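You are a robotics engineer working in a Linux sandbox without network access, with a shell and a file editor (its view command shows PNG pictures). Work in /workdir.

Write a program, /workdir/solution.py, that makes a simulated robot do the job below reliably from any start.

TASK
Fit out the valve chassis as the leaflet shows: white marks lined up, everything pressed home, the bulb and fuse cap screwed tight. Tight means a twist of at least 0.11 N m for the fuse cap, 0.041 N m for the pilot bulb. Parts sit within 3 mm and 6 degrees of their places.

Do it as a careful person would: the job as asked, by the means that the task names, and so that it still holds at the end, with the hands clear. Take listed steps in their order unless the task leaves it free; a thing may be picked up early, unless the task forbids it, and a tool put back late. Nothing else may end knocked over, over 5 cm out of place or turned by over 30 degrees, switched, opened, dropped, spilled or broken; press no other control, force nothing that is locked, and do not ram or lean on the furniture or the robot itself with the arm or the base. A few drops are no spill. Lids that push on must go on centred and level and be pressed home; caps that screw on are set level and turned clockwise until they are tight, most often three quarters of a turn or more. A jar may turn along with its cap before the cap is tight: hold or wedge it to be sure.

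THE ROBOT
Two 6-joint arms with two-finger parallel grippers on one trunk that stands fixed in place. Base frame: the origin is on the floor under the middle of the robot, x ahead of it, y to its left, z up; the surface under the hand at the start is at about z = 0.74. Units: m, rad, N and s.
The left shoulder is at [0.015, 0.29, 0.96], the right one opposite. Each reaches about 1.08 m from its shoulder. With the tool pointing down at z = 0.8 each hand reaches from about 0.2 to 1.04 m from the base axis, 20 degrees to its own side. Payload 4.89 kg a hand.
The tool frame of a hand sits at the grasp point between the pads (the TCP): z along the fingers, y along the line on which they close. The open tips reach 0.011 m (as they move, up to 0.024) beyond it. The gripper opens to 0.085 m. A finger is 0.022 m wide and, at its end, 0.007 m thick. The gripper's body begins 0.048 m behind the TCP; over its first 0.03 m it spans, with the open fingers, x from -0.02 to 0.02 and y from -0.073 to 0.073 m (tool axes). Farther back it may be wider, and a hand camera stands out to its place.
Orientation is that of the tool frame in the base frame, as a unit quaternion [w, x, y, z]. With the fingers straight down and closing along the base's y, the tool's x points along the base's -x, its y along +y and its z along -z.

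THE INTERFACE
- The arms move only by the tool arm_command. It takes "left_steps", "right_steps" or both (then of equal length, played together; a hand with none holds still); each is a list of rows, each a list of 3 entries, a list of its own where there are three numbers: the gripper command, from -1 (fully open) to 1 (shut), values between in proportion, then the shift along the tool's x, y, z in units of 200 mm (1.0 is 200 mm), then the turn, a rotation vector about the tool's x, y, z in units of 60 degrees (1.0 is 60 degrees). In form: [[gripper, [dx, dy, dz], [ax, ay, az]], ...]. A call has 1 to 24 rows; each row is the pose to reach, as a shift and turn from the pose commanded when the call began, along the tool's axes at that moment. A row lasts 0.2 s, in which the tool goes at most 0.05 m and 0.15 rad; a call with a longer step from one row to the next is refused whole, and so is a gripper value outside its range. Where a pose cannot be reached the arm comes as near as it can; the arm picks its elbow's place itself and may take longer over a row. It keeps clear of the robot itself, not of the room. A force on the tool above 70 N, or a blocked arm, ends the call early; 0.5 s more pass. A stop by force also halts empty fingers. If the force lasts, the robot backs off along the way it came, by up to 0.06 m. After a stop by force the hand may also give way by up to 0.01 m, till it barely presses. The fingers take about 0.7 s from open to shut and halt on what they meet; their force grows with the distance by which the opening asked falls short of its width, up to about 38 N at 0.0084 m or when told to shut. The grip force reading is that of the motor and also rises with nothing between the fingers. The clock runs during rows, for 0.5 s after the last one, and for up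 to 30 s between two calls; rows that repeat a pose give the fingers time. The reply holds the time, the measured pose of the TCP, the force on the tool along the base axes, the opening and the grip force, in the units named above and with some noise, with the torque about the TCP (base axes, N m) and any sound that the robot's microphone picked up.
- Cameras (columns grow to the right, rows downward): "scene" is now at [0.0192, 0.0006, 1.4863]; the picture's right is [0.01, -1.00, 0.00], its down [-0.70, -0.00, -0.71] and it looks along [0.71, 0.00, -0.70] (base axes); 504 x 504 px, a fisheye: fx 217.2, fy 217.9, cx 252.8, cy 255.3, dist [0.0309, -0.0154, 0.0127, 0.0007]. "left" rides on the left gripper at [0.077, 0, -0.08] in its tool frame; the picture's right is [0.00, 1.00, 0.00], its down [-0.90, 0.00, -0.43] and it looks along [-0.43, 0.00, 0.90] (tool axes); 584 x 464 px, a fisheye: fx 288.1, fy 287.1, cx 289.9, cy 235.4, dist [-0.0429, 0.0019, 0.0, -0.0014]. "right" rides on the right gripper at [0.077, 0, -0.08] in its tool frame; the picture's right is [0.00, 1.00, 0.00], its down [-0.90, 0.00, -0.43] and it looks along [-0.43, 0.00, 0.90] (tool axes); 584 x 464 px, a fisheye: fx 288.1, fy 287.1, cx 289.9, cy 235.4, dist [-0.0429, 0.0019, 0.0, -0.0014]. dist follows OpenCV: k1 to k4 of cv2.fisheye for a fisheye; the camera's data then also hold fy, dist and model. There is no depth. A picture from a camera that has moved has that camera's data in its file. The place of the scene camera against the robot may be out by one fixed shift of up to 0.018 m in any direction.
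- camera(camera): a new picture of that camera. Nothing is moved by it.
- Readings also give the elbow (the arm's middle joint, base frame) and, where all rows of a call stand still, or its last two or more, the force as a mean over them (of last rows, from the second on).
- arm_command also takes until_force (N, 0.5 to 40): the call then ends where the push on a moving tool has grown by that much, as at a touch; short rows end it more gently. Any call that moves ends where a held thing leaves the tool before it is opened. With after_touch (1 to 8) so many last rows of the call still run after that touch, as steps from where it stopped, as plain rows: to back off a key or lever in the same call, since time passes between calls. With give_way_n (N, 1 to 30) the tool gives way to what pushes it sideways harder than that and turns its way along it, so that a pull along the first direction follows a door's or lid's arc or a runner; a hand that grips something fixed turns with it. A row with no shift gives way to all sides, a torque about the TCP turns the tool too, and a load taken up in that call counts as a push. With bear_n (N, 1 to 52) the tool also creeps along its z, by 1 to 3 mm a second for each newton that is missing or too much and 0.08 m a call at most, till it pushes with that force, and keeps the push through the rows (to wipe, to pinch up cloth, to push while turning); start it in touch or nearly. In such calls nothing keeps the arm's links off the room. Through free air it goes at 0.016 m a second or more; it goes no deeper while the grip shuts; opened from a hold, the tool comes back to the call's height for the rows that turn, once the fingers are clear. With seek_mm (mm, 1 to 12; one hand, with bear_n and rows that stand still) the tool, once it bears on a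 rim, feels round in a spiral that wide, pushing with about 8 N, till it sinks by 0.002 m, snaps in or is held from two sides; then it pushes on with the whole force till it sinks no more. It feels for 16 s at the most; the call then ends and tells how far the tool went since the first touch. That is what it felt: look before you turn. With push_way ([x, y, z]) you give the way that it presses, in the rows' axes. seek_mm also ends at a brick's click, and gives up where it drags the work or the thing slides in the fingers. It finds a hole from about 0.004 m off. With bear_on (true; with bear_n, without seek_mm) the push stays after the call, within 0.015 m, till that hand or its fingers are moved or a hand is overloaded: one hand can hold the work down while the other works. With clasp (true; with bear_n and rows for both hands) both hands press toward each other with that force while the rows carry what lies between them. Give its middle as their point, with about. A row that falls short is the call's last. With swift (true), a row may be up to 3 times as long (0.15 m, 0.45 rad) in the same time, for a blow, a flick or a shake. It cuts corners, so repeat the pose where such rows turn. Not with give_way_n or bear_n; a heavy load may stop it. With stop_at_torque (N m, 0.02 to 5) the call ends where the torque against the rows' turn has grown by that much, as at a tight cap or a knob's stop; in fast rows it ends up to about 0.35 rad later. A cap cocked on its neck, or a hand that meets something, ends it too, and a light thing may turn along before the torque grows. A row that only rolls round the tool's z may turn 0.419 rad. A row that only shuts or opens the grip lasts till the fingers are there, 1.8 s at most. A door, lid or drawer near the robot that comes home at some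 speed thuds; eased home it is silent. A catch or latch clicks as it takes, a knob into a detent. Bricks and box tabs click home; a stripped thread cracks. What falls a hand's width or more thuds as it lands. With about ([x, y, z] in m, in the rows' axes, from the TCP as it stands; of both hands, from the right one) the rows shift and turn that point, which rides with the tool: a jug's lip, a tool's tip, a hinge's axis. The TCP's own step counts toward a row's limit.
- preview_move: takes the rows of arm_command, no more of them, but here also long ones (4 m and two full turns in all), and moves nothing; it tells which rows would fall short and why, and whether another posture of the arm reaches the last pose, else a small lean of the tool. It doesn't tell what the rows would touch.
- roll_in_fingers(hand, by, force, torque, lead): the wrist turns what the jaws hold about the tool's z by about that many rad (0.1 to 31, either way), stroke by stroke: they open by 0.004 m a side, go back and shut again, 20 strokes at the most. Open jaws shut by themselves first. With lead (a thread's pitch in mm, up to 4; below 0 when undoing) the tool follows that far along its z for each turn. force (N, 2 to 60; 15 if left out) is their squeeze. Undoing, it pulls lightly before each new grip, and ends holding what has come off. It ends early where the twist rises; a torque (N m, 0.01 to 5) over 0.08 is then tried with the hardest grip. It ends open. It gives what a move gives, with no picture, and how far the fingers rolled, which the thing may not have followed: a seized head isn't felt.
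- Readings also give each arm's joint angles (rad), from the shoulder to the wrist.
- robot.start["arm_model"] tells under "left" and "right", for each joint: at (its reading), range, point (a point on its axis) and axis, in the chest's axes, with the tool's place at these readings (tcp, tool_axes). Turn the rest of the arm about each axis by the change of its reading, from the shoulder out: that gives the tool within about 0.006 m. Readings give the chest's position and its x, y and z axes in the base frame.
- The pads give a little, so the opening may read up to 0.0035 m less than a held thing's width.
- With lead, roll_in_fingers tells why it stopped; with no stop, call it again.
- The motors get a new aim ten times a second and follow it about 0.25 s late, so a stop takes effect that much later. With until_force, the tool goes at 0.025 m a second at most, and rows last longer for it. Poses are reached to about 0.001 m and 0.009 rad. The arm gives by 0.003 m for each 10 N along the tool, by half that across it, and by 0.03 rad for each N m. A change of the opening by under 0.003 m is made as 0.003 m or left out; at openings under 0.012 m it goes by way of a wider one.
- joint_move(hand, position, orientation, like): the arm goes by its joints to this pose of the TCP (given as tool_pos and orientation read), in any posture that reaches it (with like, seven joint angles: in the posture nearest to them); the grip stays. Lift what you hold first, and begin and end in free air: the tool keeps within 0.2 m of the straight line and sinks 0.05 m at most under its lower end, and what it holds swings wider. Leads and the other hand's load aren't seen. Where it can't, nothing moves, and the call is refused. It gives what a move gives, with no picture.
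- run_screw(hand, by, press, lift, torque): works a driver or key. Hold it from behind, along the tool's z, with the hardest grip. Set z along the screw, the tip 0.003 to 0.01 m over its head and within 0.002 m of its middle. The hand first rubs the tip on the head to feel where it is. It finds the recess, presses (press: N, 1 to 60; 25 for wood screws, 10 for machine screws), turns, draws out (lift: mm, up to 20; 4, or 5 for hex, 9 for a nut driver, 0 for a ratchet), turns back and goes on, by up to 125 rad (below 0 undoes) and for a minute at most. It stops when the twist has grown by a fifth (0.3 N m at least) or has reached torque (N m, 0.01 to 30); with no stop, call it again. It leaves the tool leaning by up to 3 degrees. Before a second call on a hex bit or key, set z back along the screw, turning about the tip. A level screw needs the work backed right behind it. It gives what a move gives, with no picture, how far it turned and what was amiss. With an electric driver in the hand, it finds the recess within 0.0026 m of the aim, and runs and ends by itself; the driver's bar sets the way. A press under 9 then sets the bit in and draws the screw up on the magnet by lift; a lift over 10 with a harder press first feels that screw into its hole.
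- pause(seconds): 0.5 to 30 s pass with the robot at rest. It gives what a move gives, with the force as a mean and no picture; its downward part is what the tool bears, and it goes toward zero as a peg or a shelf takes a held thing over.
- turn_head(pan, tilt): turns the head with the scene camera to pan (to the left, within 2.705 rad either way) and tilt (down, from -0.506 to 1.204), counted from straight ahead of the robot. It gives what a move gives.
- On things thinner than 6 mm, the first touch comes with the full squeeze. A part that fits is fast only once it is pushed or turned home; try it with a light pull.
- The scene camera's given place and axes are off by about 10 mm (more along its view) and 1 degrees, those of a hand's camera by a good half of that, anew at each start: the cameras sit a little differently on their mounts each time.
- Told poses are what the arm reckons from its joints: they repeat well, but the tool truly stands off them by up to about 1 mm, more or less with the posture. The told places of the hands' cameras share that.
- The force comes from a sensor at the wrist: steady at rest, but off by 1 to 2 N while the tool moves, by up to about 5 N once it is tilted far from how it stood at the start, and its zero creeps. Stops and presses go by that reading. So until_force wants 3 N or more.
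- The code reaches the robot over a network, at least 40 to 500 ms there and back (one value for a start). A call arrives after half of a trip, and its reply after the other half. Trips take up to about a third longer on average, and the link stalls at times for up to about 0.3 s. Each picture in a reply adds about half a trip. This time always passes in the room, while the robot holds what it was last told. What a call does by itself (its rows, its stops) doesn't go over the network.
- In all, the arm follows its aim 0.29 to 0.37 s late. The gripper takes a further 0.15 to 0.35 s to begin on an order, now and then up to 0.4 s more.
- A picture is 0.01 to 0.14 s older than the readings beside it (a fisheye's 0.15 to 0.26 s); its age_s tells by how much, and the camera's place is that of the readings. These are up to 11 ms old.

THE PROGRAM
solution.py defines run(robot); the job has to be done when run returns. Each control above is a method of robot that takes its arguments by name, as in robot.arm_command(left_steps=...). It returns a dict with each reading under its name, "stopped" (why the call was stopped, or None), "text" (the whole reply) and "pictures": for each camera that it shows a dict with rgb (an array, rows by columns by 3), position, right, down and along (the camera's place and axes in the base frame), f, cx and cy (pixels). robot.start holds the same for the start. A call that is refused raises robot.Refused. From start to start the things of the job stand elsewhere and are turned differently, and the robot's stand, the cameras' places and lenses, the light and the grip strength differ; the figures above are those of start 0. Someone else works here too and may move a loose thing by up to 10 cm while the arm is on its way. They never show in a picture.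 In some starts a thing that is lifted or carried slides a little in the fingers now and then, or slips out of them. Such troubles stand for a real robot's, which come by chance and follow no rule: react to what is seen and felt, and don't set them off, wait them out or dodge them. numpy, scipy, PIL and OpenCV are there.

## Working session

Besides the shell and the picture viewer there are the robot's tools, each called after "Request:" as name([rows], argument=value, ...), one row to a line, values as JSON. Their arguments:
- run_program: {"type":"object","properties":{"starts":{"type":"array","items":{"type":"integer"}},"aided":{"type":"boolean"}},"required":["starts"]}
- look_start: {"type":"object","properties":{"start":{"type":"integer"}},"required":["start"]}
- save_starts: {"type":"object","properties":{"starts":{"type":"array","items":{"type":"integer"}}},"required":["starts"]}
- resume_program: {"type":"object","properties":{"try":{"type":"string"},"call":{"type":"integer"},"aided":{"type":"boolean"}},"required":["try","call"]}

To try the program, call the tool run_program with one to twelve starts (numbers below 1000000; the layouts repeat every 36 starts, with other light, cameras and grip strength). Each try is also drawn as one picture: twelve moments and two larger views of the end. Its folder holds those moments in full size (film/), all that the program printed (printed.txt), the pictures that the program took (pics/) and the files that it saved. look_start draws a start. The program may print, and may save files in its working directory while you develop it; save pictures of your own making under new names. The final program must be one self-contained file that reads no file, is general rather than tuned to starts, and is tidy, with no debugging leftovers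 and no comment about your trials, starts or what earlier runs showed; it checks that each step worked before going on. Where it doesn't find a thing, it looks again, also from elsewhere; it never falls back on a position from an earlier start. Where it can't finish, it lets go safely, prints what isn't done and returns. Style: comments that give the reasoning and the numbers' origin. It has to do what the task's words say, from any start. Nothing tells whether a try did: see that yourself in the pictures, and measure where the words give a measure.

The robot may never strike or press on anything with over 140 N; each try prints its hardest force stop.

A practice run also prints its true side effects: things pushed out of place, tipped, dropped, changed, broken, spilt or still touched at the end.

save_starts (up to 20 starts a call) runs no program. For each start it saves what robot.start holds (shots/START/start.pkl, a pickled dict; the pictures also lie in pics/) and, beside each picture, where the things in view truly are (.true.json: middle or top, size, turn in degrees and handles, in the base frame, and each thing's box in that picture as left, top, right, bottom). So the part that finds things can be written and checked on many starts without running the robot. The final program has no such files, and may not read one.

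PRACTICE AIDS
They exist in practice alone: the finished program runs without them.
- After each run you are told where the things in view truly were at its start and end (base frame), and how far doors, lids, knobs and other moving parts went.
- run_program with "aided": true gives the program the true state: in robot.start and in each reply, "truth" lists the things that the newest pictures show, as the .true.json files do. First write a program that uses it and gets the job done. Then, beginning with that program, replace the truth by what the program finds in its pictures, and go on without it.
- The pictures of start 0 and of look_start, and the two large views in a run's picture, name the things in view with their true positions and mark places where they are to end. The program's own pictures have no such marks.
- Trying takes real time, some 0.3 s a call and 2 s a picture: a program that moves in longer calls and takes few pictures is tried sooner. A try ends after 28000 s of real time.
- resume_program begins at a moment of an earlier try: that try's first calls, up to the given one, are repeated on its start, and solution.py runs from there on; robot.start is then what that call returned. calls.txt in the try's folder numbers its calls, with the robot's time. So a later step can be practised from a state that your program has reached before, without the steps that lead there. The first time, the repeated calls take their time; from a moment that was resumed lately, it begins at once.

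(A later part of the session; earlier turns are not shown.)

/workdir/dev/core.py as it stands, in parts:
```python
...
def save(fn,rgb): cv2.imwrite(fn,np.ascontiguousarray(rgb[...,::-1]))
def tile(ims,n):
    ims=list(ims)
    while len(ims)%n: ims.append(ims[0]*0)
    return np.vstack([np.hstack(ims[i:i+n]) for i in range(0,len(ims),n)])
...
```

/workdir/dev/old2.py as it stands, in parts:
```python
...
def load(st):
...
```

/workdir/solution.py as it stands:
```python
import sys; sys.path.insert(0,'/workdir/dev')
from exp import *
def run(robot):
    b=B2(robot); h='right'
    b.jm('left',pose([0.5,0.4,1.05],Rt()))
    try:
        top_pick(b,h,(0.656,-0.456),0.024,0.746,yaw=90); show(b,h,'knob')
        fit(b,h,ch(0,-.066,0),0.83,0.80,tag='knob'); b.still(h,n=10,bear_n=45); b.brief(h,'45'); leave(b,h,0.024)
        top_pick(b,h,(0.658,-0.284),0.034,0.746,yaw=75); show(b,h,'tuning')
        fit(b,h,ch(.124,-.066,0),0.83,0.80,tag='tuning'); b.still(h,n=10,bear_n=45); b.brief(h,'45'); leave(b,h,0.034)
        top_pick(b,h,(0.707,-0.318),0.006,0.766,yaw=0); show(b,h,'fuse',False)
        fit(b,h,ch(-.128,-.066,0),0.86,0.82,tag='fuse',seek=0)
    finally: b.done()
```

```bash
cd /workdir; cat src/45_colours.py src/50_finding.py; cat dev/core.py dev/old1.py dev/old2.py
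```

```text
# ---------------------------------------------------------------- finding things by their colours
# Each material as the cameras see it once the picture is scaled to give the bench its usual
# colour: a shaded and a lit sample, and the scatter about the line between them (in log units).

BENCH_COLOUR = np.array([70.0, 90.0, 115.0])
COLOURS = {
    "room": ((70, 78, 78), (190, 195, 190), 0.12),
    "robot": ((10, 10, 10), (90, 90, 90), 0.15),
    "bench": ((54, 71, 91), (89, 111, 138), 0.035),
    "wood": ((141, 115, 77), (214, 176, 121), 0.035),
    "hole": ((23, 14, 4), (91, 71, 43), 0.081),
    "deck": ((98, 103, 97), (226, 228, 221), 0.035),
    "side": ((23, 31, 38), (71, 79, 82), 0.051),
    "socket": ((36, 26, 20), (95, 82, 77), 0.052),
    "paper": ((68, 68, 64), (316, 304, 288), 0.042),
    "black": ((8, 9, 10), (51, 54, 57), 0.072),
    "dark": ((3, 4, 4), (69, 72, 75), 0.069),
    "red": ((104, 12, 9), (198, 68, 64), 0.198),
    "maroon": ((38, 0, 0), (80, 25, 22), 0.231),
    "yellow": ((104, 79, 30), (221, 175, 81), 0.132),
    "blue": ((11, 32, 97), (57, 81, 157), 0.103),
    "copper": ((61, 26, 9), (238, 134, 56), 0.214),
    "glass": ((19, 23, 26), (79, 81, 84), 0.116),
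    "mirror": ((18, 24, 30), (108, 116, 122), 0.114),
    "pins": ((38, 39, 39), (154, 155, 155), 0.114),
    "silver": ((82, 89, 91), (253, 253, 255), 0.040),
    "steel": ((90, 78, 59), (208, 196, 181), 0.046),
    "brass": ((77, 61, 22), (253, 220, 97), 0.185),
    "cream": ((130, 131, 122), (263, 261, 246), 0.035),
    "brown": ((18, 9, 5), (115, 91, 65), 0.183),
}
COLOUR = {name: i for i, name in enumerate(COLOURS)}
LEVELS = 56


def log_colour(rgb):
    return np.log(np.asarray(rgb, float) + 10)


@lru_cache(maxsize=None)
def colour_tables():
    """Log likelihood of each colour code for each material, as a thing's own and as its background.

    The tails are heavy (Student's t), for highlights and print. A background may also be
    covered by any other thing, so that a neighbour's pixels favour no one."""
    low, high = log_colour([0, 300])
    codes = np.stack(grid(*[np.linspace(low, high, LEVELS)] * 3), 1)
    own = []
    for shaded, lit, scatter in COLOURS.values():
        shaded, lit = log_colour(shaded), log_colour(lit)
        cov = np.outer(lit - shaded, lit - shaded) / 7 + np.eye(3) * scatter ** 2
        d = codes - (shaded + lit) / 2
        own.append(-0.5 * np.log(np.linalg.det(cov)) - 4 * np.log1p(np.sum(d @ np.linalg.inv(cov) * d, 1) / 5))
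    own = np.array(own, np.float32)
    return own, np.log(0.85 * np.exp(own) + 0.15 * np.exp(own).mean(0))


@lru_cache(maxsize=4)
def ray_grid(size, focal, centre, dist):
    """The ray of each block of 2 x 2 pixels, in the camera's frame."""
    v, u = grid(np.arange(0.5, size[0], 2), np.arange(0.5, size[1], 2))
    d = (np.stack([u, v], 1) - centre) / focal
    angles = np.linspace(0, 1.4, 200)
    angle = np.interp(norm(d), angles * np.polyval([*dist[::-1], 1], angles ** 2), angles)
    return np.c_[unit(d) * np.sin(angle)[:, None], np.cos(angle)].astype(np.float32)


class Sight:
    """A view set against the things known so far: for each pixel, what should lie there and how far off."""

    def __init__(self, view, things):
        self.view, self.eye, self.things = view, view.camera[:3, 3], []
        self.height, self.width = view.rgb.shape[:2]
        self.rays = ray_grid(view.rgb.shape[:2], tuple(view.focal), tuple(view.centre),
                             tuple(view.dist)) @ view.camera[:3, :3].T.astype(np.float32)
        v, u = grid(np.arange(0, self.height, 2), np.arange(0, self.width, 2))
        self.depth = np.where(view.inside(np.stack([u, v], 1)), 9.0, 0.0).astype(np.float32)
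        self.material = np.full(len(self.depth), COLOUR["room"], np.uint8)
        for thing in view.body:
            self.add(thing, 2.5 * MM)
        for thing in things:
            self.add(thing, {"leaflet": 6 * MM, "bench": -5 * MM}.get(thing.name, 0.5 * MM))
        self.depth[self.material == COLOUR["room"]] = 0
        # Exposure and colour cast differ from picture to picture; the blue bench tells both.
        rgb = view.rgb[::2, ::2].reshape(-1, 3).astype(float)
        open_bench = (self.material == COLOUR["bench"]) & (self.depth > 0) & (self.depth < 0.7)
        blue = rgb[open_bench & (rgb[:, 2] > 1.25 * rgb[:, 0] + 5) & (rgb[:, 2] < 2.4 * rgb[:, 0])]
        gain = BENCH_COLOUR / np.median(blue, 0) if len(blue) > 300 else np.ones(3)
        low, high = log_colour([0, 300])
        smooth = cv2.GaussianBlur(view.rgb.astype(np.float32), (0, 0), 0.6)
        steps = np.rint((log_colour(smooth * gain) - low) / (high - low) * (LEVELS - 1)).clip(0, LEVELS - 1)
        self.code = (steps @ [LEVELS ** 2, LEVELS, 1]).astype(np.int32).ravel()

    def add(self, thing, grow=0.0):
        self.things.append(thing)
        for solid, near, depth in thing.hits(self.eye, self.rays, grow):
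            front = depth < self.depth[near]
            self.depth[near[front]], self.material[near[front]] = depth[front], COLOUR[solid.colour]

    def evidence(self, p, colours):
        """For points in the camera's frame: whether they show, and the log odds of those materials there."""
        uv = self.view.pixels(p) + 0.5
        u = uv[..., 0].astype(np.int32).clip(0, self.width - 1)
        v = uv[..., 1].astype(np.int32).clip(0, self.height - 1)
        block, code = (v >> 1) * (self.width // 2) + (u >> 1), self.code[v * self.width + u]
        own, background = colour_tables()
        shows = np.sqrt(np.einsum("...i,...i", p, p)) < self.depth[block] + 3 * MM
        return shows, (own[colours, code] - background[self.material[block], code]).clip(-2.5, 2.0)

    def weigh(self, shape, T, samples):
        """The solid angle that each sample of the shape's skin fills at the poses T, and its evidence."""
        points, normals, colours = (a[:samples] for a in shape.skin[:3])
        seen_from = (inv(self.view.camera) @ T).astype(np.float32)
        p = place(seen_from, points)
        facing = -np.einsum("...i,...i", p, normals @ np.swapaxes(seen_from[..., :3, :3], -1, -2))
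        shows, odds = self.evidence(p, colours)
        area = shape.skin[3] / len(points)
        return np.maximum(facing, 0) * shows * area / np.einsum("...i,...i", p, p) ** 1.5, odds

    def faces(self, point):
        return bool(self.view.inside(self.view.pixels(place(inv(self.view.camera), point[None])))[0])


def merit(sights, shape, T, samples):
    """Sum of the evidence over all pixels that the shape would cover."""
    return sum(np.sum(np.prod(s.weigh(shape, T, samples), 0), -1) for s in sights)


def likeness(sights, shape, T):
    """Mean evidence over the shape (up to 2; over 1 for the right thing), and the pixels that it rests on."""
    weights, odds = np.concatenate([s.weigh(shape, T, 1500) for s in sights], -1)
    return float(weights @ odds / max(weights.sum(), 1e-9)), float(weights.sum() * sights[0].view.focal[0] ** 2)


def halo(sights, shape, T):
    """Mean evidence just outside the shape's outline: high where it is only a piece of something larger."""
    points, normals, colours = (a[:1500] for a in shape.skin[:3])
    total, count = 0.0, 1e-9
    for sight in sights:
        seen_from = inv(sight.view.camera) @ T
        p = place(seen_from, points + 4 * MM * normals)
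        grazing = np.abs(np.sum(unit(p) * (normals @ seen_from[:3, :3].T), 1)) < 0.3
        shows, odds = sight.evidence(p, colours)
        weight = grazing * shows / np.sum(p * p, 1)
        total, count = total + weight @ odds, count + weight.sum()
    return total / count


def climb(value, x, spread, rounds, batch=48):
    """Cross-entropy search for a maximum near x: sample, keep the best, narrow."""
    x, spread = np.array(x, float), np.array(spread, float)
    for _ in range(rounds):
        xs = x + spread * RANDOM.standard_normal((batch, len(x)))
        xs[0] = x
        best = xs[np.argsort(value(xs))[-batch // 6:]]
        x, spread = best.mean(0), 0.5 * spread + 0.5 * best.std(0)
    return x


class Ground:
    """A map of the bench in 2 mm cells: the height of what a part can rest on."""
    CORNER, CELL, SIZE = np.array([0.25, -0.85]), 2 * MM, (480, 850)

    def __init__(self, things):
        self.height = np.full(self.SIZE, BENCH_TOP, np.float32)
        self.known = np.zeros(self.SIZE, np.uint8)
        for thing in things:
            if thing.name in ("bench", "rack", "board", "chassis"):
                body = thing.shape.solids[0]
                # A little smaller than it is, so that a part beside it isn't taken to rest on it.
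                corners = place(thing.T @ body.T, (body.half - [2 * MM, 2 * MM, 0])
                                * [[-1, -1, 1], [1, -1, 1], [1, 1, 1], [-1, 1, 1]])
                outline = np.rint((corners[:, :2] - self.CORNER) / self.CELL).astype(np.int32)[:, ::-1]
                cv2.fillConvexPoly(self.height, outline, float(corners[0, 2]))
                cv2.fillConvexPoly(self.known, outline, 1)

    def under(self, points):
        cell = np.rint((points[..., :2] - self.CORNER) / self.CELL).astype(int)
        return self.height[cell[..., 0].clip(0, self.SIZE[0] - 1), cell[..., 1].clip(0, self.SIZE[1] - 1)]

    def chart(self, sights, colour, lift, every, near=None):
        """Mean evidence for a material at some height over each few cells, and the places of those cells."""
        rows, columns = np.mgrid[:self.SIZE[0]:every, :self.SIZE[1]:every]
        points = np.dstack([np.dstack([rows, columns]) * self.CELL + self.CORNER, self.height[rows, columns] + lift])
        wanted = self.known[rows, columns] > 0
        if near is not None:
            wanted &= norm(points[..., :2] - near[0][:2]) < near[1]
        total, count = np.zeros((2, wanted.sum()))
        for sight in sights:
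            p = place(inv(sight.view.camera), points[wanted]).astype(np.float32)
            shows, odds = sight.evidence(p, COLOUR[colour])
            weight = shows * np.minimum(0.3 / norm(p), 1) ** 2
            total, count = total + weight * odds, count + weight
        chart = np.full(rows.shape, -1.0)
        chart[wanted] = (total - 0.2) / (count + 0.2)
        return chart, points


class Clue(NamedTuple):
    """How to start looking for a thing: a patch of this colour, this far along it and this wide (mm)."""
    colour: str
    along: float
    radius: float
    pitches: tuple = (90, 0)


# In the order of search: large and plainly coloured things first, so that their pixels are
# accounted for before smaller things of like colour are looked for.
CLUES = {
    "capacitor": Clue("blue", 55, 16), "coil": Clue("copper", 49, 16), "rectifier": Clue("red", 22, 16),
    "small valve": Clue("yellow", 22, 14), "can": Clue("silver", 40, 19, (90, 0, 180)),
    "output valve": Clue("black", 22, 16), "tuning knob": Clue("cream", 9, 16, (90, 0, 180)),
    "hood": Clue("red", 17, 10, (90, 0, 180)), "small knob": Clue("brown", 9, 12, (90, 0, 180)),
    "bulb": Clue("cream", 17, 6), "fuse cap": Clue("black", 10, 10), "fuse": Clue("steel", 22, 3),
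}
FURNITURE = {"chassis": Clue("deck", 40, 90), "rack": Clue("wood", 20, 90), "board": Clue("wood", 16, 90),
             "leaflet": Clue("paper", 0, 60)}


def peaks(chart, points, width, count):
    smooth = ndimage.gaussian_filter(chart, width / 2)
    top = (smooth == ndimage.maximum_filter(smooth, int(2 * width) + 3)) & (smooth > -0.6)
    return points[top][np.argsort(-smooth[top])[:count]]


def find_bench(sights):
    """The bench top: the smallest rectangle round the large blue patches."""
    chart, points = Ground([ENDLESS_BENCH]).chart(sights, "bench", 0.0, 3)
    patches, _ = ndimage.label(ndimage.binary_opening(ndimage.gaussian_filter(chart, 1) > -0.5, iterations=2))
    if not patches.any():
        return None
    sizes = np.bincount(patches[patches > 0])
    bench = points[sizes[patches] > 0.1 * sizes.max()]
    centre, size, angle = cv2.minAreaRect(bench[:, :2].astype(np.float32))
    x, y = np.array(size) / 2 / MM
    return Thing("bench", Shape(box("bench", (-x, x), (-y, y), (-30, 0))),
                 pose([*centre, BENCH_TOP], turn(Z * angle * DEG)))


ENDLESS_BENCH = Thing("bench", Shape(box("bench", (-500, 2000), (-2000, 2000), (-300, 0))), pose(Z * BENCH_TOP))


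def upright(x):
    """Pose on the bench from x, y and heading."""
    return pose(np.insert(x[..., :2], 2, BENCH_TOP, -1), turn(x[..., 2:3] * Z))


def find_furniture(sights, ground, name):
    """The best upright pose of a large thing, or None."""
    shape, clue = SHAPES[name], FURNITURE[name]

    # The leaflet is read from the robot's side; the square boards repeat each quarter turn.
    headings = np.arange(*{"leaflet": (-45, 46), "chassis": (0, 360)}.get(name, (0, 90)), 15) * DEG
    chart, points = ground.chart(sights, clue.colour, clue.along * MM, 5)
    starts = []
    for spot in peaks(chart, points, clue.radius / 10, 4):
        wide = 0.15 if name == "leaflet" else 0.03
        xs = np.stack(grid(*(c + np.arange(-wide, wide + MM, 0.03) for c in spot[:2]), headings), 1)
        values = merit(sights, shape, upright(xs), 400)
        starts += [xs[i] for i in np.argsort(-values)[:2]]
        starts.append(starts[-2] + [0, 0, np.pi * (name == "chassis")])
    found = [climb(lambda x: merit(sights, shape, upright(x), 500), x, [0.02, 0.02, 0.12], 5) for x in starts]
    if not found:
        return None
    x = found[np.argmax(merit(sights, shape, upright(np.array(found)), 2000))]
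    T = upright(climb(lambda x: merit(sights, shape, upright(x), 2000), x, [0.006, 0.006, 0.04], 6))
    return Thing(name, shape, T) if likeness(sights, shape, T)[0] > 0.2 else None


class Resting:
    """Poses of a part that rests on the ground, by six numbers: x, y, heading, pitch, roll, sink."""

    def __init__(self, name, ground):
        self.shape, self.ground = SHAPES[name], ground
        self.origin = pose(-Z * CLUES[name].along * MM)
        eye = np.array([0.0, 1.0, 0.0])
        self.hull = np.vstack([s.outline(eye, 6 * MM)[0] for s in self.shape.solids] + [self.shape.skin[0][:100]])

    def __call__(self, x):
        T = spin(Z, x[..., 2]) @ spin(Y, x[..., 3]) @ spin(Z, x[..., 4]) @ self.origin
        T[..., :2, 3] += x[..., :2]
        points = place(T, self.hull)
        T[..., 2, 3] += (self.ground.under(points) - points[..., 2]).max(-1) - x[..., 5]
        return T


def find_parts(sights, ground, name, count, near=None):
    """Up to count parts of this kind. Each is entered in the sights, so that nothing is found twice."""
    shape, clue, rest = SHAPES[name], CLUES[name], Resting(name, ground)
    size = clue.radius * MM
    every = 1 if size < 8 * MM else 2
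    chart, points = ground.chart(sights, clue.colour, max(size, 5 * MM), every, near)
    attitudes = [(h, p * DEG) for p in clue.pitches for h in (np.arange(16) * np.pi / 8 if p == 90 else [0])]
    # The fuse comes standing in a well of its board, 12 mm deep.
    tries = np.array([(0, 0, h, p, 0, 0) for h, p in attitudes] + [(0, 0, 0, 0, 0, 12 * MM)] * (name == "fuse"))
    spread = np.array([size / 4 + MM, size / 4 + MM, 0.2, 0.15, 0.15 * (name == "coil"), MM])
    candidates = []
    for spot in peaks(chart, points, size / (every * ground.CELL), 2 * count + 3):
        facing = sorted((s for s in sights if s.faces(spot)), key=lambda s: norm(s.eye - spot))[:4]
        if not facing:
            continue

        def value(x, samples=200):
            return merit(facing, shape, rest(x), samples)

        xs = tries + [*spot[:2], 0, 0, 0, 0]
        values, along = value(xs), rest(xs)[:, :3, 2]
        first = values.argmax()
        second = np.where(along @ along[first] < 0.3, values, -np.inf).argmax()
        for x in xs[[first, second]]:
            x = climb(value, x, spread, 4, 36)
            if likeness(facing, shape, rest(x))[0] > 0.2:
                x = climb(lambda x: value(x, 600), x, spread / 2.5, 5, 36)
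                candidates.append((rest(x), facing))
    found = []
    while len(found) < count:
        # Two things can't be in one place.
        candidates = [(T, facing) for T, facing in candidates if not any(
            np.mean(thing.gap(place(T, shape.skin[0][:200]), 0.0) < -2.5 * MM) > 0.04
            for thing in facing[0].things if thing.name != "board")]
        if not candidates:
            break
        marks = [(*likeness(facing, shape, T), halo(facing, shape, T)) for T, facing in candidates]
        best = np.argmax([(like - 0.7 * max(around + 0.5, 0)) * min(pixels, 400 * size / MM) ** 0.25
                          for like, pixels, around in marks])
        if marks[best][0] < 0.3:
            break
        found.append(Thing(name, shape, candidates.pop(best)[0]))
        found[-1].marks = marks[best]
        for sight in sights:
            sight.add(found[-1], 1.5 * MM)
    return found


def moved(T, x):
    """A standing thing's pose, shifted by x[:3] and turned about its own upright by x[3]."""
    return pose(x[..., :3]) @ T @ spin(Z, x[..., 3])


def calibrate(views, things, chassis):
    """The true mount of one hand's camera, and the chassis as that arm reckons it, from rolled views.

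    A camera may sit 15 mm off its told place, too far for matching edges: colours come first."""
    mount = inv(views[0].tool) @ views[0].camera
    sights = [Sight(v, things) for v in views]

    def value(x):
        return sum(merit([s], chassis.shape, s.view.camera @ inv(s.view.tool @ pose(x[:, 4:]) @ mount)
                         @ moved(chassis.T, x), 1000) for s in sights)

    rough = climb(value, np.zeros(7), [0.008, 0.008, 0, 0.03, 0.007, 0.007, 0.008], 12, 60)
    T, mount = moved(chassis.T, rough), pose(rough[4:]) @ mount
    fit = fit_edges(views, chassis.shape, lambda x, view: (view.tool @ mount @ nudge(x[4:]), moved(T, x)),
                    [0.004] * 3 + [0.02] + [0.004] * 3 + [0.02] * 3, slide=4, reaches=(4, 3, 2, 1.5))
    return mount @ nudge(fit.x[4:]), moved(T, fit.x), fit.support
"""Dev: load src/*.py into this namespace, plus drawing helpers."""
import glob as _g, pickle, json, time, sys
for _f in sorted(_g.glob('/workdir/src/[0-9]*.py')): exec(compile(open(_f).read(),_f,'exec'))
np.set_printoptions(suppress=True,linewidth=200,precision=3)
def save(fn,rgb): cv2.imwrite(fn,np.ascontiguousarray(rgb[...,::-1]))
def tile(ims,n):
    ims=list(ims)
    while len(ims)%n: ims.append(ims[0]*0)
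    return np.vstack([np.hstack(ims[i:i+n]) for i in range(0,len(ims),n)])
MOUNT0=pose([0.077,0,-0.08],np.array([[0,1,0],[-0.9025,0,-0.4307],[-0.4307,0,0.9025]]).T); MOUNT0[:3,:3]=turn(turn_of(MOUNT0))
CAL0={'left':np.array([-0.0047,0.0004,0.0029,-0.0112,0.002,0.0024]),'right':np.array([0.0077,0.003,-0.011,0.0008,0.0045,0.0075])}
def mount(x): return pose(MOUNT0[:3,3]+x[:3],turn(x[3:6])@MOUNT0[:3,:3])
def oldview(p,x=np.zeros(6)):
    h=p['hand']; body=[Thing('hand',gripper(p['w'][k]),p['T'][k]) for k in SIDE]
    v=View(p,h,p['T'][h],mount(x),body); v.p=p; return v
def draw(v,things,zoom=2,hide=(),step=0.002,centre=None,size=None,gain=1.0,vis=True):
    im=np.clip(cv2.resize(v.rgb,None,fx=zoom,fy=zoom,interpolation=cv2.INTER_CUBIC).astype(float)*gain,0,255).astype(np.uint8)
    for t in things:
        eye=(inv(t.T)@v.camera)[:3,3]; P=place(t.T,np.vstack([s.outline(eye,step)[0] for s in t.shape.solids]))
        if vis: P=P[unhidden(v.camera[:3,3],P,things,hide)]
        uv=np.rint((v.pixels(place(inv(v.camera),P))+0.5)*zoom-0.5).astype(int)
        ok=(uv>=0).all(1)&(uv[:,0]<im.shape[1])&(uv[:,1]<im.shape[0]); im[uv[ok,1],uv[ok,0]]=(0,255,0)
    if centre is not None:
        c=(v.pixels(place(inv(v.camera),np.array([centre])))[0]*zoom).astype(int); w,h=size
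        im=np.pad(im,((h,h),(w,w),(0,0))); c=np.clip(c,0,[im.shape[1]-2*w,im.shape[0]-2*h]); im=im[c[1]+h-h//2:c[1]+2*h-h//2,c[0]+w-w//2:c[0]+2*w-w//2]
    return im
X0=np.array([-5.217,0.912,3.809,-7.931,3.313,1.719,6.843,2.866,-11.157,0.536,7.803,6.857])*1e-3
def view0(p): return oldview(p,X0[:6] if p['hand']=='left' else X0[6:])
def plane(v,o,ex,ey,w,h,res,tick=0.01):
    a,b=np.meshgrid((np.arange(w)-w/2)*res,(np.arange(h)-h/2)*res); P=np.asarray(o)+a[...,None]*ex+b[...,None]*ey
    im=v.sample(v.pixels((P-v.camera[:3,3])@v.camera[:3,:3])).astype(np.uint8)
    for k in range(-60,61):
        x=int(w/2+k*tick/res); y=int(h/2+k*tick/res); n=10 if k%5==0 else 4
        if 0<=x<w: im[:n,x]=im[-n:,x]=im[h//2-n//2:h//2+n//2,x]=(255,255,0)
        if 0<=y<h: im[y,:n]=im[y,-n:]=im[y,w//2-n//2:w//2+n//2]=(255,255,0)
    return im
import sys; sys.path.insert(0,'/workdir/dev')
from core import *
out={}
import core; core.__dict__.update(); exec(open("/workdir/src/50_finding.py").read().replace("[0.004] * 3 + [0.02] + [0.004] * 3","[0.004, 0.004, 1e-6, 0.02] + [0.004] * 3"),globals())
for st in range(10):
    P=pickle.load(open(f'runs/006_start{st}/pics.pkl','rb'))
    V=[oldview(p) for p in P[:22]]; W=[V[i] for i in (0,1,2,3,10,11)]
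    S=[Sight(v,[ENDLESS_BENCH]) for v in W]
    for s in S: s.material[s.material==COLOUR['bench']]=COLOUR['room']
    bench=find_bench(S); things=[bench]
    S=[Sight(v,things) for v in W]; g=Ground(things)
    ch=find_furniture(S,g,'chassis'); t=time.time(); M={}; C={}
    for h,W in (('left',V[12:17]),('right',V[17:22])):
        M[h],C[h],sup=calibrate(W,things,ch)
        print(st,h,(M[h]-MOUNT0)[:3,3]*1000,C[h][:3,3]*1000,'%.2f'%np.degrees(turn_of(C[h])[2]),sup.round(2))
    ch.T=C['left'].copy(); ch.T[:3,3]=(C['left']+C['right'])[:3,3]/2; ch.T[2,3]=0.74
    for v in V: v.camera=pose(ch.T[:3,3]-C[v.hand][:3,3])@v.tool@M[v.hand]
    things.append(ch); t1=time.time()
    S=[Sight(v,things) for v in V[:13]+V[17:18]]
    for name in list(FURNITURE)[1:]:
        f=find_furniture(S if name=='leaflet' else S[2:12],g,name)
        if f:
            print('   ',name,f.T[:2,3],'%.0f l%.2f'%(np.degrees(turn_of(f.T)[2]),likeness(S,f.shape,f.T)[0]),end=''); things.append(f)
            for s in S: s.add(f)
    print('  t %.1f %.1f'%(t1-t,time.time()-t1))
    out[st]=([v.camera for v in V],[(t.name,t.T,t.shape.solids) for t in things])
pickle.dump(out,open('tmp/old1.pkl','wb'))
import sys; sys.path.insert(0,'/workdir/dev')
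from core import *
D=pickle.load(open('tmp/old1.pkl','rb'))
COUNT={"capacitor":1,"coil":2,"rectifier":1,"small valve":3,"can":3,"output valve":2,"tuning knob":1,"hood":1,"small knob":2,"bulb":1,"fuse cap":1,"fuse":1}
TN={"capacitor":"smoothing capacitor","coil":"coil module","rectifier":"rectifier valve","can":"screening can","hood":"bulb hood","bulb":"pilot bulb","fuse":"long fuse"}
def load(st):
    P=pickle.load(open(f'runs/006_start{st}/pics.pkl','rb')); V=[oldview(p) for p in P[:22]]
    for v,c in zip(V,D[st][0]): v.camera=c
    things=[Thing(n,SHAPES.get(n) or Shape(*s),T) for n,T,s in D[st][1]]
    S=[Sight(v,[ENDLESS_BENCH]) for v in V[:12]]
    for s in S: s.material[s.material==COLOUR['bench']]=COLOUR['room']
    things[0]=find_bench(S)
    truth={(t['name'],tuple(t['centre'])):t for p in P for t in p['truth'] or []}.values()
    return V,things,list(truth)
def report(found,truth):
    out=[]
    for f in found:
        c=place(f.T,np.array([[0,0,length_of(f.name)/2]]))[0]; T=[t for t in truth if t['name']==TN.get(f.name,f.name)]
        e=''
        if T:
            t=min(T,key=lambda t:norm(t['centre']-c)); e='e%.0f p%.0f'%(norm(t['centre']-c)*1000,np.degrees(np.arccos(f.T[2,2]))-t['tilt'])
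        out.append('%s%s %.1f/%.1f %s'%(f.name[0],f.name.split()[-1][:2],f.marks[0],f.marks[2],e))
    return '|'.join(out)
if __name__=='__main__':
    res={}; ims=[]
    for st in map(int,sys.argv[1:]):
        V,things,truth=load(st); t=time.time()
        S=[Sight(v,things) for v in V[2:14]+V[17:19]]; g=Ground(things); t1=time.time(); found=[]
        for name in CLUES: found+=find_parts(S,g,name,COUNT[name])
        print(st,'%.1f %.1f'%(t1-t,time.time()-t1),len(found),report(found,truth))
        res[st]=[(f.name,f.T,f.marks) for f in found]
        for f in found:
            c=place(f.T,np.array([[0,0,length_of(f.name)/2]]))[0]; s=min((s for s in S if s.faces(c) and likeness([s],f.shape,f.T)[1]>20),key=lambda s:norm(s.eye-c))
            ims.append(draw(s.view,[f],zoom=1,step=0.004,centre=c,size=(100,100),gain=1.3))
        ims+=[ims[0]*0]*(19-len(found))
    pickle.dump(res,open('tmp/old2.pkl','wb')); save('tmp/a.png',tile(ims,19))
```

```bash
cd /workdir; cat dev/kin0.py dev/exp.py dev/colfit.py dev/setcol.py dev/allpics.py; ls runs shots; ls runs/006_start0 | head; ls start0/pics
```

```text
import sys, time, json, pickle
sys.path.insert(0,'/workdir')
from lib import *
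SIDE={'left':1,'right':-1}
Z=np.array([0,0,1.])
def rot(v): return Rot.from_rotvec(v).as_matrix()
def pose(p,R):
    T=np.eye(4); T[:3,:3]=R; T[:3,3]=p; return T
DOWN=np.diag([-1.,1,-1])
def fk(h,q):
    s=SIDE[h]; phi=-s*q[0]; er=np.array([np.cos(phi),np.sin(phi),0]); el=np.array([-np.sin(phi),np.cos(phi),0])
    b=np.array([0.06,s*0.42,0.96]); a=q[1]+q[3]; psi=a-q[4]
    u=er*np.cos(psi)-Z*np.sin(psi); v=-(Z*np.cos(psi)+er*np.sin(psi))
    W=b+0.425*(np.sin(q[1])*er+np.cos(q[1])*Z)+0.392*(np.sin(a)*er+np.cos(a)*Z)-s*0.134*el+0.1*u
    z=v*np.sin(q[5])-s*el*np.cos(q[5]); x=rot(-s*q[6]*z)@(-u)
    return pose(W+0.242*z,np.array([x,np.cross(z,x),z]).T)
def ik(h,T,br=1):
    s=SIDE[h]; z=T[:3,2]; W=T[:3,3]-0.242*z-np.array([0.06,s*0.42,0.96])
    phi=np.arctan2(W[1],W[0])+s*np.arcsin(0.134/np.hypot(W[0],W[1]))
    er=np.array([np.cos(phi),np.sin(phi),0]); el=np.array([-np.sin(phi),np.cos(phi),0])
    q5=br*np.arccos(np.clip(-s*z@el,-1,1)); v=(z+s*el*np.cos(q5))/np.sin(q5)
    psi=np.arctan2(-v@er,-v[2]); u=er*np.cos(psi)-Z*np.sin(psi)
    P=W-0.1*u; r,hh=P@er,P[2]; c=(r*r+hh*hh-0.425**2-0.392**2)/(2*0.425*0.392)
    if abs(c)>1: return None
    q3=np.arccos(c); q1=np.arctan2(r,hh)-np.arctan2(0.392*np.sin(q3),0.425+0.392*np.cos(q3))
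    q4=(q1+q3-psi+1.3)%(2*np.pi)-1.3
    x=T[:3,0]; q6=-s*np.arctan2(np.cross(-u,x)@z,-u@x)
    return np.array([-s*phi,q1,0,q3,q4,q5,q6])
def Rt(yaw=0,tilt=0,side=0):
    return rot(Z*np.radians(yaw))@rot(np.array([0,-np.radians(tilt),0]))@rot(np.array([np.radians(side),0,0]))@DOWN
class Bot:
    def __init__(s,robot):
        s.r=robot; s.last=robot.start; s.log=[]; s.g={h:float(np.clip(1-2*s.last[h+'_width']/0.085,-1,1)) for h in SIDE}; s.pics=[]
    def call(s,name,**k):
        t=time.time(); r=getattr(s.r,name)(**k); r={**s.last,'pictures':{},**r}; s.log.append((name,time.time()-t,r['time']-s.last['time'],len(r.get('pictures') or {})))
        s.last=r; return r
    def T(s,h): return pose(s.last[h+'_tool_pos'],q2R(s.last[h+'_orientation']))
    def q(s,h): return np.array(s.last[h+'_joint angles'])
    def F(s,h): return np.array(s.last[h+'_wrist_force'])
    def jm(s,h,T,br=1):
        q=ik(h,T,br)
        if q is None: print('no ik',T[:3,3]); return None
        try: return s.call('joint_move',hand=h,position=T[:3,3].tolist(),orientation=R2q(T[:3,:3]),like=q.tolist())
        except s.r.Refused as e: print('refused',e,q.round(2)); return None
    def rows(s,h,T,step=0.045,astep=0.14,hold=0,T0=None):
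        D=np.linalg.inv(s.T(h) if T0 is None else T0)@T; d=D[:3,3]; a=Rot.from_matrix(D[:3,:3]).as_rotvec()
        n=int(max(1,np.ceil(np.linalg.norm(d)/step),np.ceil(np.linalg.norm(a)/astep)))
        return [[s.g[h],(d*min(1,i/n)/0.2).tolist(),(a*min(1,i/n)/np.radians(60)).tolist()] for i in range(1,n+1+hold)]
    def lin(s,h,T,step=0.045,astep=0.14,hold=0,**k):
        while True:
            rows=s.rows(h,T,step,astep,hold)
            r=s.call('arm_command',**{h+'_steps':rows[:24]},**k)
            if len(rows)<=24+hold or r['stopped']: return r
    def grip(s,h,w,n=1):
        s.g[h]=float(np.clip(1-2*w/0.085,-1,1)); return s.call('arm_command',**{h+'_steps':[[s.g[h],[0,0,0],[0,0,0]]]*n})
    def snap(s,h,tag='',wait=0.5):
        if wait: s.call('pause',seconds=wait)
        r=s.call('camera',camera=h); p=dict(r['pictures'][h]); p['hand']=h; p['tag']=tag; p['truth']=r.get('truth')
        p['T']={k:s.T(k) for k in SIDE}; p['w']={k:r[k+'_width'] for k in SIDE}; p['q']={k:s.q(k) for k in SIDE}
        s.pics.append(p); return p
    def brief(s,h,tag=''):
        r=s.last; print(tag,'t',r['time'],'p',r[h+'_tool_pos'],'F',r[h+'_wrist_force'],'M',r[h+'_wrist_torque'],'w',r[h+'_width'],'gf',r[h+'_grip_force'],'stop',(r['stopped'] or '')[:70],'|',[l for l in r['text'].split('\n') if not l.startswith(('time','left_','right_','chest','head pan','stopped in')) and 'joints allow' not in l])
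    def done(s):
        pickle.dump(s.pics,open('pics.pkl','wb'))
        for n in set(l[0] for l in s.log):
            L=np.array([l[1:] for l in s.log if l[0]==n]); print(n,len(L),'wall,sim,pics',L.mean(0).round(2))
def camat(cam,R): return pose(np.array(cam)-R@np.array([0.077,0,-0.08]),R)
def tipreach(w): return 0.011+np.sqrt(0.0575**2-(0.037-(0.085-w)/2)**2)-0.044
def frame(z,x):
    z=unit(z); x=unit(np.array(x,float)-z*(z@x)); return np.array([x,np.cross(z,x),z]).T
def shift(T,d): return T@pose(d,np.eye(3))
def up(T,dz): T=T.copy(); T[2,3]+=dz; return T
def roll(T,a): return T@pose([0,0,0],rot(Z*np.radians(a)))
def lookat(cam,target,xh):
    al=unit(np.array(target)-cam); M=frame(al,xh); L=frame([-0.4307,0,0.9025],[1,0,0]); return camat(cam,M@L.T)
def pick(b,h,c,ang,off,w,zt=0.742,tilt=0):
    a=np.array([np.cos(np.radians(ang)),np.sin(np.radians(ang)),0]); R=frame(-Z,-a); p=np.array([c[0],c[1],zt+tipreach(w)])+a*off
    T=pose(p,R); b.jm(h,up(T,0.12)); b.grip(h,w+0.016); b.lin(h,up(T,0.02)); b.lin(h,T,step=0.01); b.brief(h,'down'); b.grip(h,0); b.brief(h,'shut')
    b.lin(h,up(T,0.12),step=0.03); b.brief(h,'lifted'); return c[2]-p[2]
def handover(b,A,B,dz,dtop,w,beta,depth=0.003,rollB=None,H=(0.64,0.0,0.95)):
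    s=SIDE[A]; a=unit([0,-s,1]); RA=rot(a*np.radians(beta))@frame([0,-s,-1],-a)
    b.jm(A,pose(H,RA)); TA=b.T(A); a=-TA[:3,0]; top=(TA@[0,0,dz,1])[:3]+a*dtop
    T=pose(top-a*depth,frame(-a,TA[:3,1]))
    if rollB is not None: T=roll(T,rollB)
    print('qB',ik(B,T).round(2))
    b.jm(B,shift(T,[0,0,-0.12])); b.grip(B,w+0.02); b.lin(B,shift(T,[0,0,-0.03])); b.lin(B,T,step=0.015,hold=1); b.brief(B,'B at'); b.grip(B,0); b.brief(B,'B shut'); b.brief(A,'A')
    b.grip(A,0.06); b.lin(A,shift(b.T(A),[0,0,-0.08])); b.brief(B,'alone')
def probe(b,h,T,down,f=6,tag=''):
    b.lin(h,T,hold=1); b.lin(h,up(T,-down),step=0.003,until_force=f); b.brief(h,tag); z=b.T(h)[2,3]; b.lin(h,T); return z
import sys; sys.path.insert(0,'/workdir/dev')
from cal import *
class B2(Bot):
    def __init__(s,robot):
        super().__init__(robot); s.C={h:s.T(h) for h in SIDE}
    def jm(s,h,T,br=1):
        r=super().jm(h,T,br)
        if r: s.C[h]=T
        return r
    def lin(s,h,T,step=0.045,astep=0.14,hold=0,**k):
        while True:
            rows=s.rows(h,T,step,astep,hold,T0=s.C[h])
            r=s.call('arm_command',**{h+'_steps':rows[:24]},**k)
            if r['stopped'] or 'bear_n' in k: s.C[h]=s.T(h); return r
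            if len(rows)<=24+hold: s.C[h]=T; return r
            s.C[h]=s.C[h]@pose(np.array(rows[23][1])*0.2,rot(np.array(rows[23][2])*np.radians(60)))
    def still(s,h,n=3,**k):
        r=s.call('arm_command',**{h+'_steps':[[s.g[h],[0,0,0],[0,0,0]]]*n},**k); s.C[h]=s.T(h); return r
    def do(s,name,h,**k):
        r=s.call(name,hand=h,**k); s.C[h]=s.T(h); s.g[h]=float(np.clip(1-2*r[h+'_width']/0.085,-1,1)); return r
def ch(u,v,z): return np.array([0.783+v,-0.07-u,0.78+z])
def top_pick(b,h,p,w,ztip,yaw=0,tilt=0,squeeze=None):
    T=pose([p[0],p[1],ztip+tipreach(w)],Rt(yaw,tilt)); b.jm(h,up(T,0.13)); b.grip(h,w+0.014); b.lin(h,up(T,0.025)); b.lin(h,T,step=0.01,hold=1); b.grip(h,0 if squeeze is None else w-squeeze); b.brief(h,'shut'); b.lin(h,up(T,0.13),step=0.03)
def show(b,h,tag,under=True):
    o='left' if h=='right' else 'right'; s=SIDE[h]
    b.jm(h,pose([0.62,0,1.0],frame([0,-s,-1],[0,s*0.0-s,1.])));T=b.T(h); tip=(T@[0,0,0.03,1])[:3]
    for d in ([0,-s*1,-0.55],[0,-s*1,0.5]) if under else ([0,-s*1,0.5],):
        d=unit(d); cam=tip+d*0.115; b.jm(o,pose(cam-frame(-d,Z)@[0.077,0,-0.08]+0*d,frame(-d,Z))); b.snap(o,tag)
    b.jm(o,pose([0.5,-s*0.4,1.05],Rt()))
def fit(b,h,p,z0,z1,yaw=0,seek=4,bear=25,tag=''):
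    T=pose([p[0],p[1],z0],Rt(yaw)); b.jm(h,up(T,0.1)); b.lin(h,T,hold=2); b.snap(h,tag,0)
    b.lin(h,up(T,z1-z0),step=0.003,until_force=4); b.brief(h,tag+' touch')
    if seek: b.still(h,bear_n=bear,seek_mm=seek); b.brief(h,tag+' seek')
def leave(b,h,w):
    b.grip(h,w+0.012); b.lin(h,up(b.C[h],0.03),hold=2); b.snap(h,'left',0); b.lin(h,up(b.C[h],0.1))
import sys; sys.path.insert(0,'/workdir/dev')
from core import *
def gather(S,things,acc):
    low,high=log_colour([0,300])
    for t in things:
        pts,nor,col=t.shape.skin[:3]
        for s in S:
            M=inv(s.view.camera)@t.T; p=place(M,pts); d=norm(p); f=-np.sum(p*(nor@M[:3,:3].T),1)/d
            uv=np.rint(s.view.pixels(p)).astype(int); u=uv[:,0].clip(0,s.width-1); v=uv[:,1].clip(0,s.height-1); b=(v>>1)*(s.width//2)+(u>>1)
            ok=(f>0.25)&(d<s.depth[b]+(0.003 if t.name!='leaflet' else 0.02))&(d<0.45)&(RANDOM.random(len(f))<f*0.3*np.minimum(1,(0.25/d)**2))
            c=s.code[v*s.width+u][ok]; l=np.stack([c//LEVELS**2,c//LEVELS%LEVELS,c%LEVELS],1)/(LEVELS-1)*(high-low)+low
            for k in np.unique(col[ok]): acc.setdefault(list(COLOURS)[k],[]).append(l[col[ok]==k])
def fit(acc):
    ims=[]
    for k in COLOURS:
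        if k not in acc: print(f'    "{k}": {COLOURS[k]},'); continue
        L=np.vstack(acc[k]); w=np.ones(len(L))
        for _ in range(15):
            m=w@L/w.sum(); d=L-m; C=(d.T*w)@d/len(L); e,U=np.linalg.eigh(C); sc=(e[0]+e[1])/2; a=U[:,2]*np.sign(U[:,2].sum())*np.sqrt(max(e[2]-sc,1e-6))
            cov=np.outer(a,a)+np.eye(3)*sc; w=8/(5+np.sum(d@np.linalg.inv(cov)*d,1))
        c=lambda x:tuple(int(round(v)) for v in np.exp(x)-10)
        print(f'    "{k}": ({c(m-a*7**.5/2)}, {c(m+a*7**.5/2)}, {max(np.sqrt(sc)*1.15,0.035):.3f}),')
if __name__=='__main__':
    from old2 import *
    R=pickle.load(open('tmp/old2.pkl','rb')); acc={}
    for st in R:
        V,things,truth=load(st); good=[]
        for n,T,m in R[st]:
            c=place(T,np.array([[0,0,length_of(n)/2]]))[0]; tt=[t for t in truth if t['name']==TN.get(n,n)]
            if (tt and min(norm(t['centre']-c) for t in tt)<0.006) or ('knob' in n and abs(T[2,2])>0.9 and m[2]<-1.2 and m[1]>300): good.append(Thing(n,SHAPES[n],T))
        S=[Sight(v,things+good) for v in V[2:14]+V[17:19]]; gather(S,things+good,acc)
    fit(acc)
import sys
new=sys.stdin.read(); s=open('/workdir/src/45_colours.py').read(); a=s.index('COLOURS = {\n')+12; b=s.index('}\nCOLOUR =')
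open('/workdir/src/45_colours.py','w').write(s[:a]+new+s[b:]); print(new)
import sys; sys.path.insert(0,'/workdir/dev')
from cal import *
P=pickle.load(open(sys.argv[1]+'/pics.pkl','rb'))
for i,p in enumerate(P): print(i,p['hand'],p['tag'],np.round(p['position'],2),np.round(p['along'],2))
save('tmp/a.png',tile([p['rgb'] for p in P[:12]],4))
runs:
002_start1
003_start0
004_start0
005_start0
006_start0
006_start1
006_start2
006_start3
006_start4
006_start5
006_start6
006_start7
006_start8
006_start9
007_start0
008_start0
009_start0
010_start0
011_start0
012_start0

shots:
0
1
10
11
12
13
14
15
16
17
18
19
2
3
4
5
6
7
8
9
calls.txt
film
film.png
pics
pics.pkl
printed.txt
solution.py
000_left.json
000_left.png
000_right.json
000_right.png
000_scene.json
000_scene.png
```

View /workdir/start0/pics/000_scene.png

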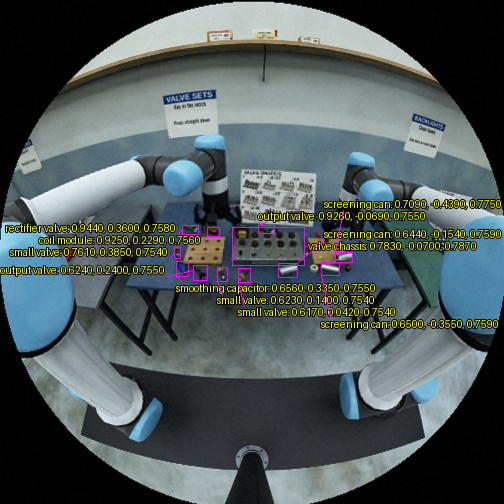

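```bash
cd /workdir; cat > tmp/v.py <<'E'
import sys; sys.path.insert(0,'/workdir/dev')
from core import *
P=pickle.load(open('runs/006_start0/pics.pkl','rb'))
for i,p in enumerate(P): print(i,p['hand'],p['tag'],np.round(p['position'],2),np.round(p['along'],2))
save('tmp/a.png',tile([P[i]['rgb'] for i in (2,5,12,9)],2))
E
python tmp/v.py; cat runs/006_start0/solution.py | head -60
```

```text
0 left start [0.47 0.11 1.14] [ 0.43 -0.   -0.9 ]
1 right start [ 0.49 -0.3   1.1 ] [ 0.43 -0.   -0.9 ]
2 left survey [0.58 0.35 1.02] [ 0.27  0.   -0.96]
3 right survey [ 0.58 -0.49  1.02] [ 0.27  0.   -0.96]
4 left survey [0.71 0.39 1.02] [ 0.35 -0.   -0.94]
5 right survey [ 0.71 -0.53  1.02] [ 0.35 -0.01 -0.94]
6 left survey [0.86 0.35 1.02] [ 0.43  0.   -0.9 ]
7 right survey [ 0.86 -0.49  1.02] [ 0.43  0.01 -0.9 ]
8 left survey [0.85 0.21 1.02] [ 0.39  0.   -0.92]
9 right survey [ 0.85 -0.32  1.02] [ 0.37 -0.   -0.93]
10 left survey [0.58 0.14 1.02] [ 0.27 -0.   -0.96]
11 right survey [ 0.58 -0.28  1.02] [ 0.26  0.   -0.96]
12 left chassis [ 0.78 -0.07  0.99] [ 0.71  0.   -0.7 ]
13 left chassis [ 0.67 -0.05  1.01] [ 0.43 -0.   -0.9 ]
14 left chassis [ 0.76 -0.13  1.01] [-0.08  0.42 -0.9 ]
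15 left chassis [ 0.81 -0.09  1.01] [-0.38  0.21 -0.9 ]
16 left chassis [ 0.62 -0.02  0.94] [ 0.65 -0.   -0.76]
17 right chassis [ 0.82 -0.07  1.01] [ 0.51 -0.   -0.86]
18 right chassis [ 0.67 -0.09  1.01] [ 0.43  0.   -0.9 ]
19 right chassis [ 0.76 -0.17  1.01] [-0.08  0.42 -0.9 ]
20 right chassis [ 0.82 -0.07  1.01] [-0.41 -0.08 -0.91]
21 right chassis [ 0.82 -0.07  1.01] [-0.41 -0.08 -0.91]
22 right settled [ 0.82 -0.07  1.01] [-0.41 -0.08 -0.91]
23 scene scene [0.02 0.   1.49] [ 0.71  0.   -0.7 ]
import sys; sys.path.insert(0,'/workdir/dev')
from kin0 import *
def both(b,TL,TR,hold=2):
    while True:
        Ts={'left':TL,'right':TR}; n=max(len(b.rows(h,Ts[h])) for h in SIDE); k={}
        for h in SIDE:
            last=b.rows(h,Ts[h])[-1]
            k[h+'_steps']=[[last[0],(np.array(last[1])*min(1,i/n)).tolist(),(np.array(last[2])*min(1,i/n)).tolist()] for i in range(1,n+1+hold)][:24]
        r=b.call('arm_command',**k)
        if n<=24: return r
def run(robot):
    b=Bot(robot); t=[t for t in robot.start['truth'] if t['name']=='valve chassis'][0]; cx,cy=t['centre'][:2]
    for h in SIDE:
        p=dict(robot.start['pictures'][h]); p.update(hand=h,tag='start',truth=robot.start['truth'],T={k:b.T(k) for k in SIDE},w={k:0.085 for k in SIDE}); b.pics.append(p)
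    for (x,yl,yr,tilt) in ((-0.2,0.42,-0.42,-10),(-0.07,0.46,-0.46,-5),(0.08,0.42,-0.42,0),(0.06,0.21,-0.21,-5),(-0.2,0.21,-0.21,-10)):
        r=both(b,camat([cx+x,cy+yl,1.02],Rt(0,tilt)),camat([cx+x,cy+yr,1.02],Rt(0,tilt)))
        if r['stopped']: print(r['stopped'])
        for h in SIDE: b.snap(h,'survey',0)
    for h,o in (('left','right'),('right','left')):
        Ts={o:pose([0.5,0.42*SIDE[o],1.0],Rt())}
        for x,y,z,yaw,tilt in ((0.12,0,0.94,0,0),(-0.04,0.02,0.93,0,0),(-0.04,0.02,0.93,100,0),(-0.04,0.02,0.93,-100,0),(-0.07,0.05,0.88,0,15)):
            Ts[h]=pose([cx+x,cy+y*SIDE[h],z],Rt(yaw,tilt))
            if x>0.1:
                tl=0
                while ik(h,Ts[h]) is None or ik(h,Ts[h])[3]<0.25: tl+=5; Ts[h]=pose([cx+x-tl*0.001,cy,z],Rt(0,tl))
            r=both(b,Ts['left'],Ts['right'])
            if r['stopped']: print(r['stopped'])
            b.snap(h,'chassis',0)
    b.snap('right','settled',1.0)
    b.pics.append(dict(b.call('camera',camera='scene')['pictures']['scene'],hand='scene',tag='scene',truth=b.last['truth']))
    b.done()
```

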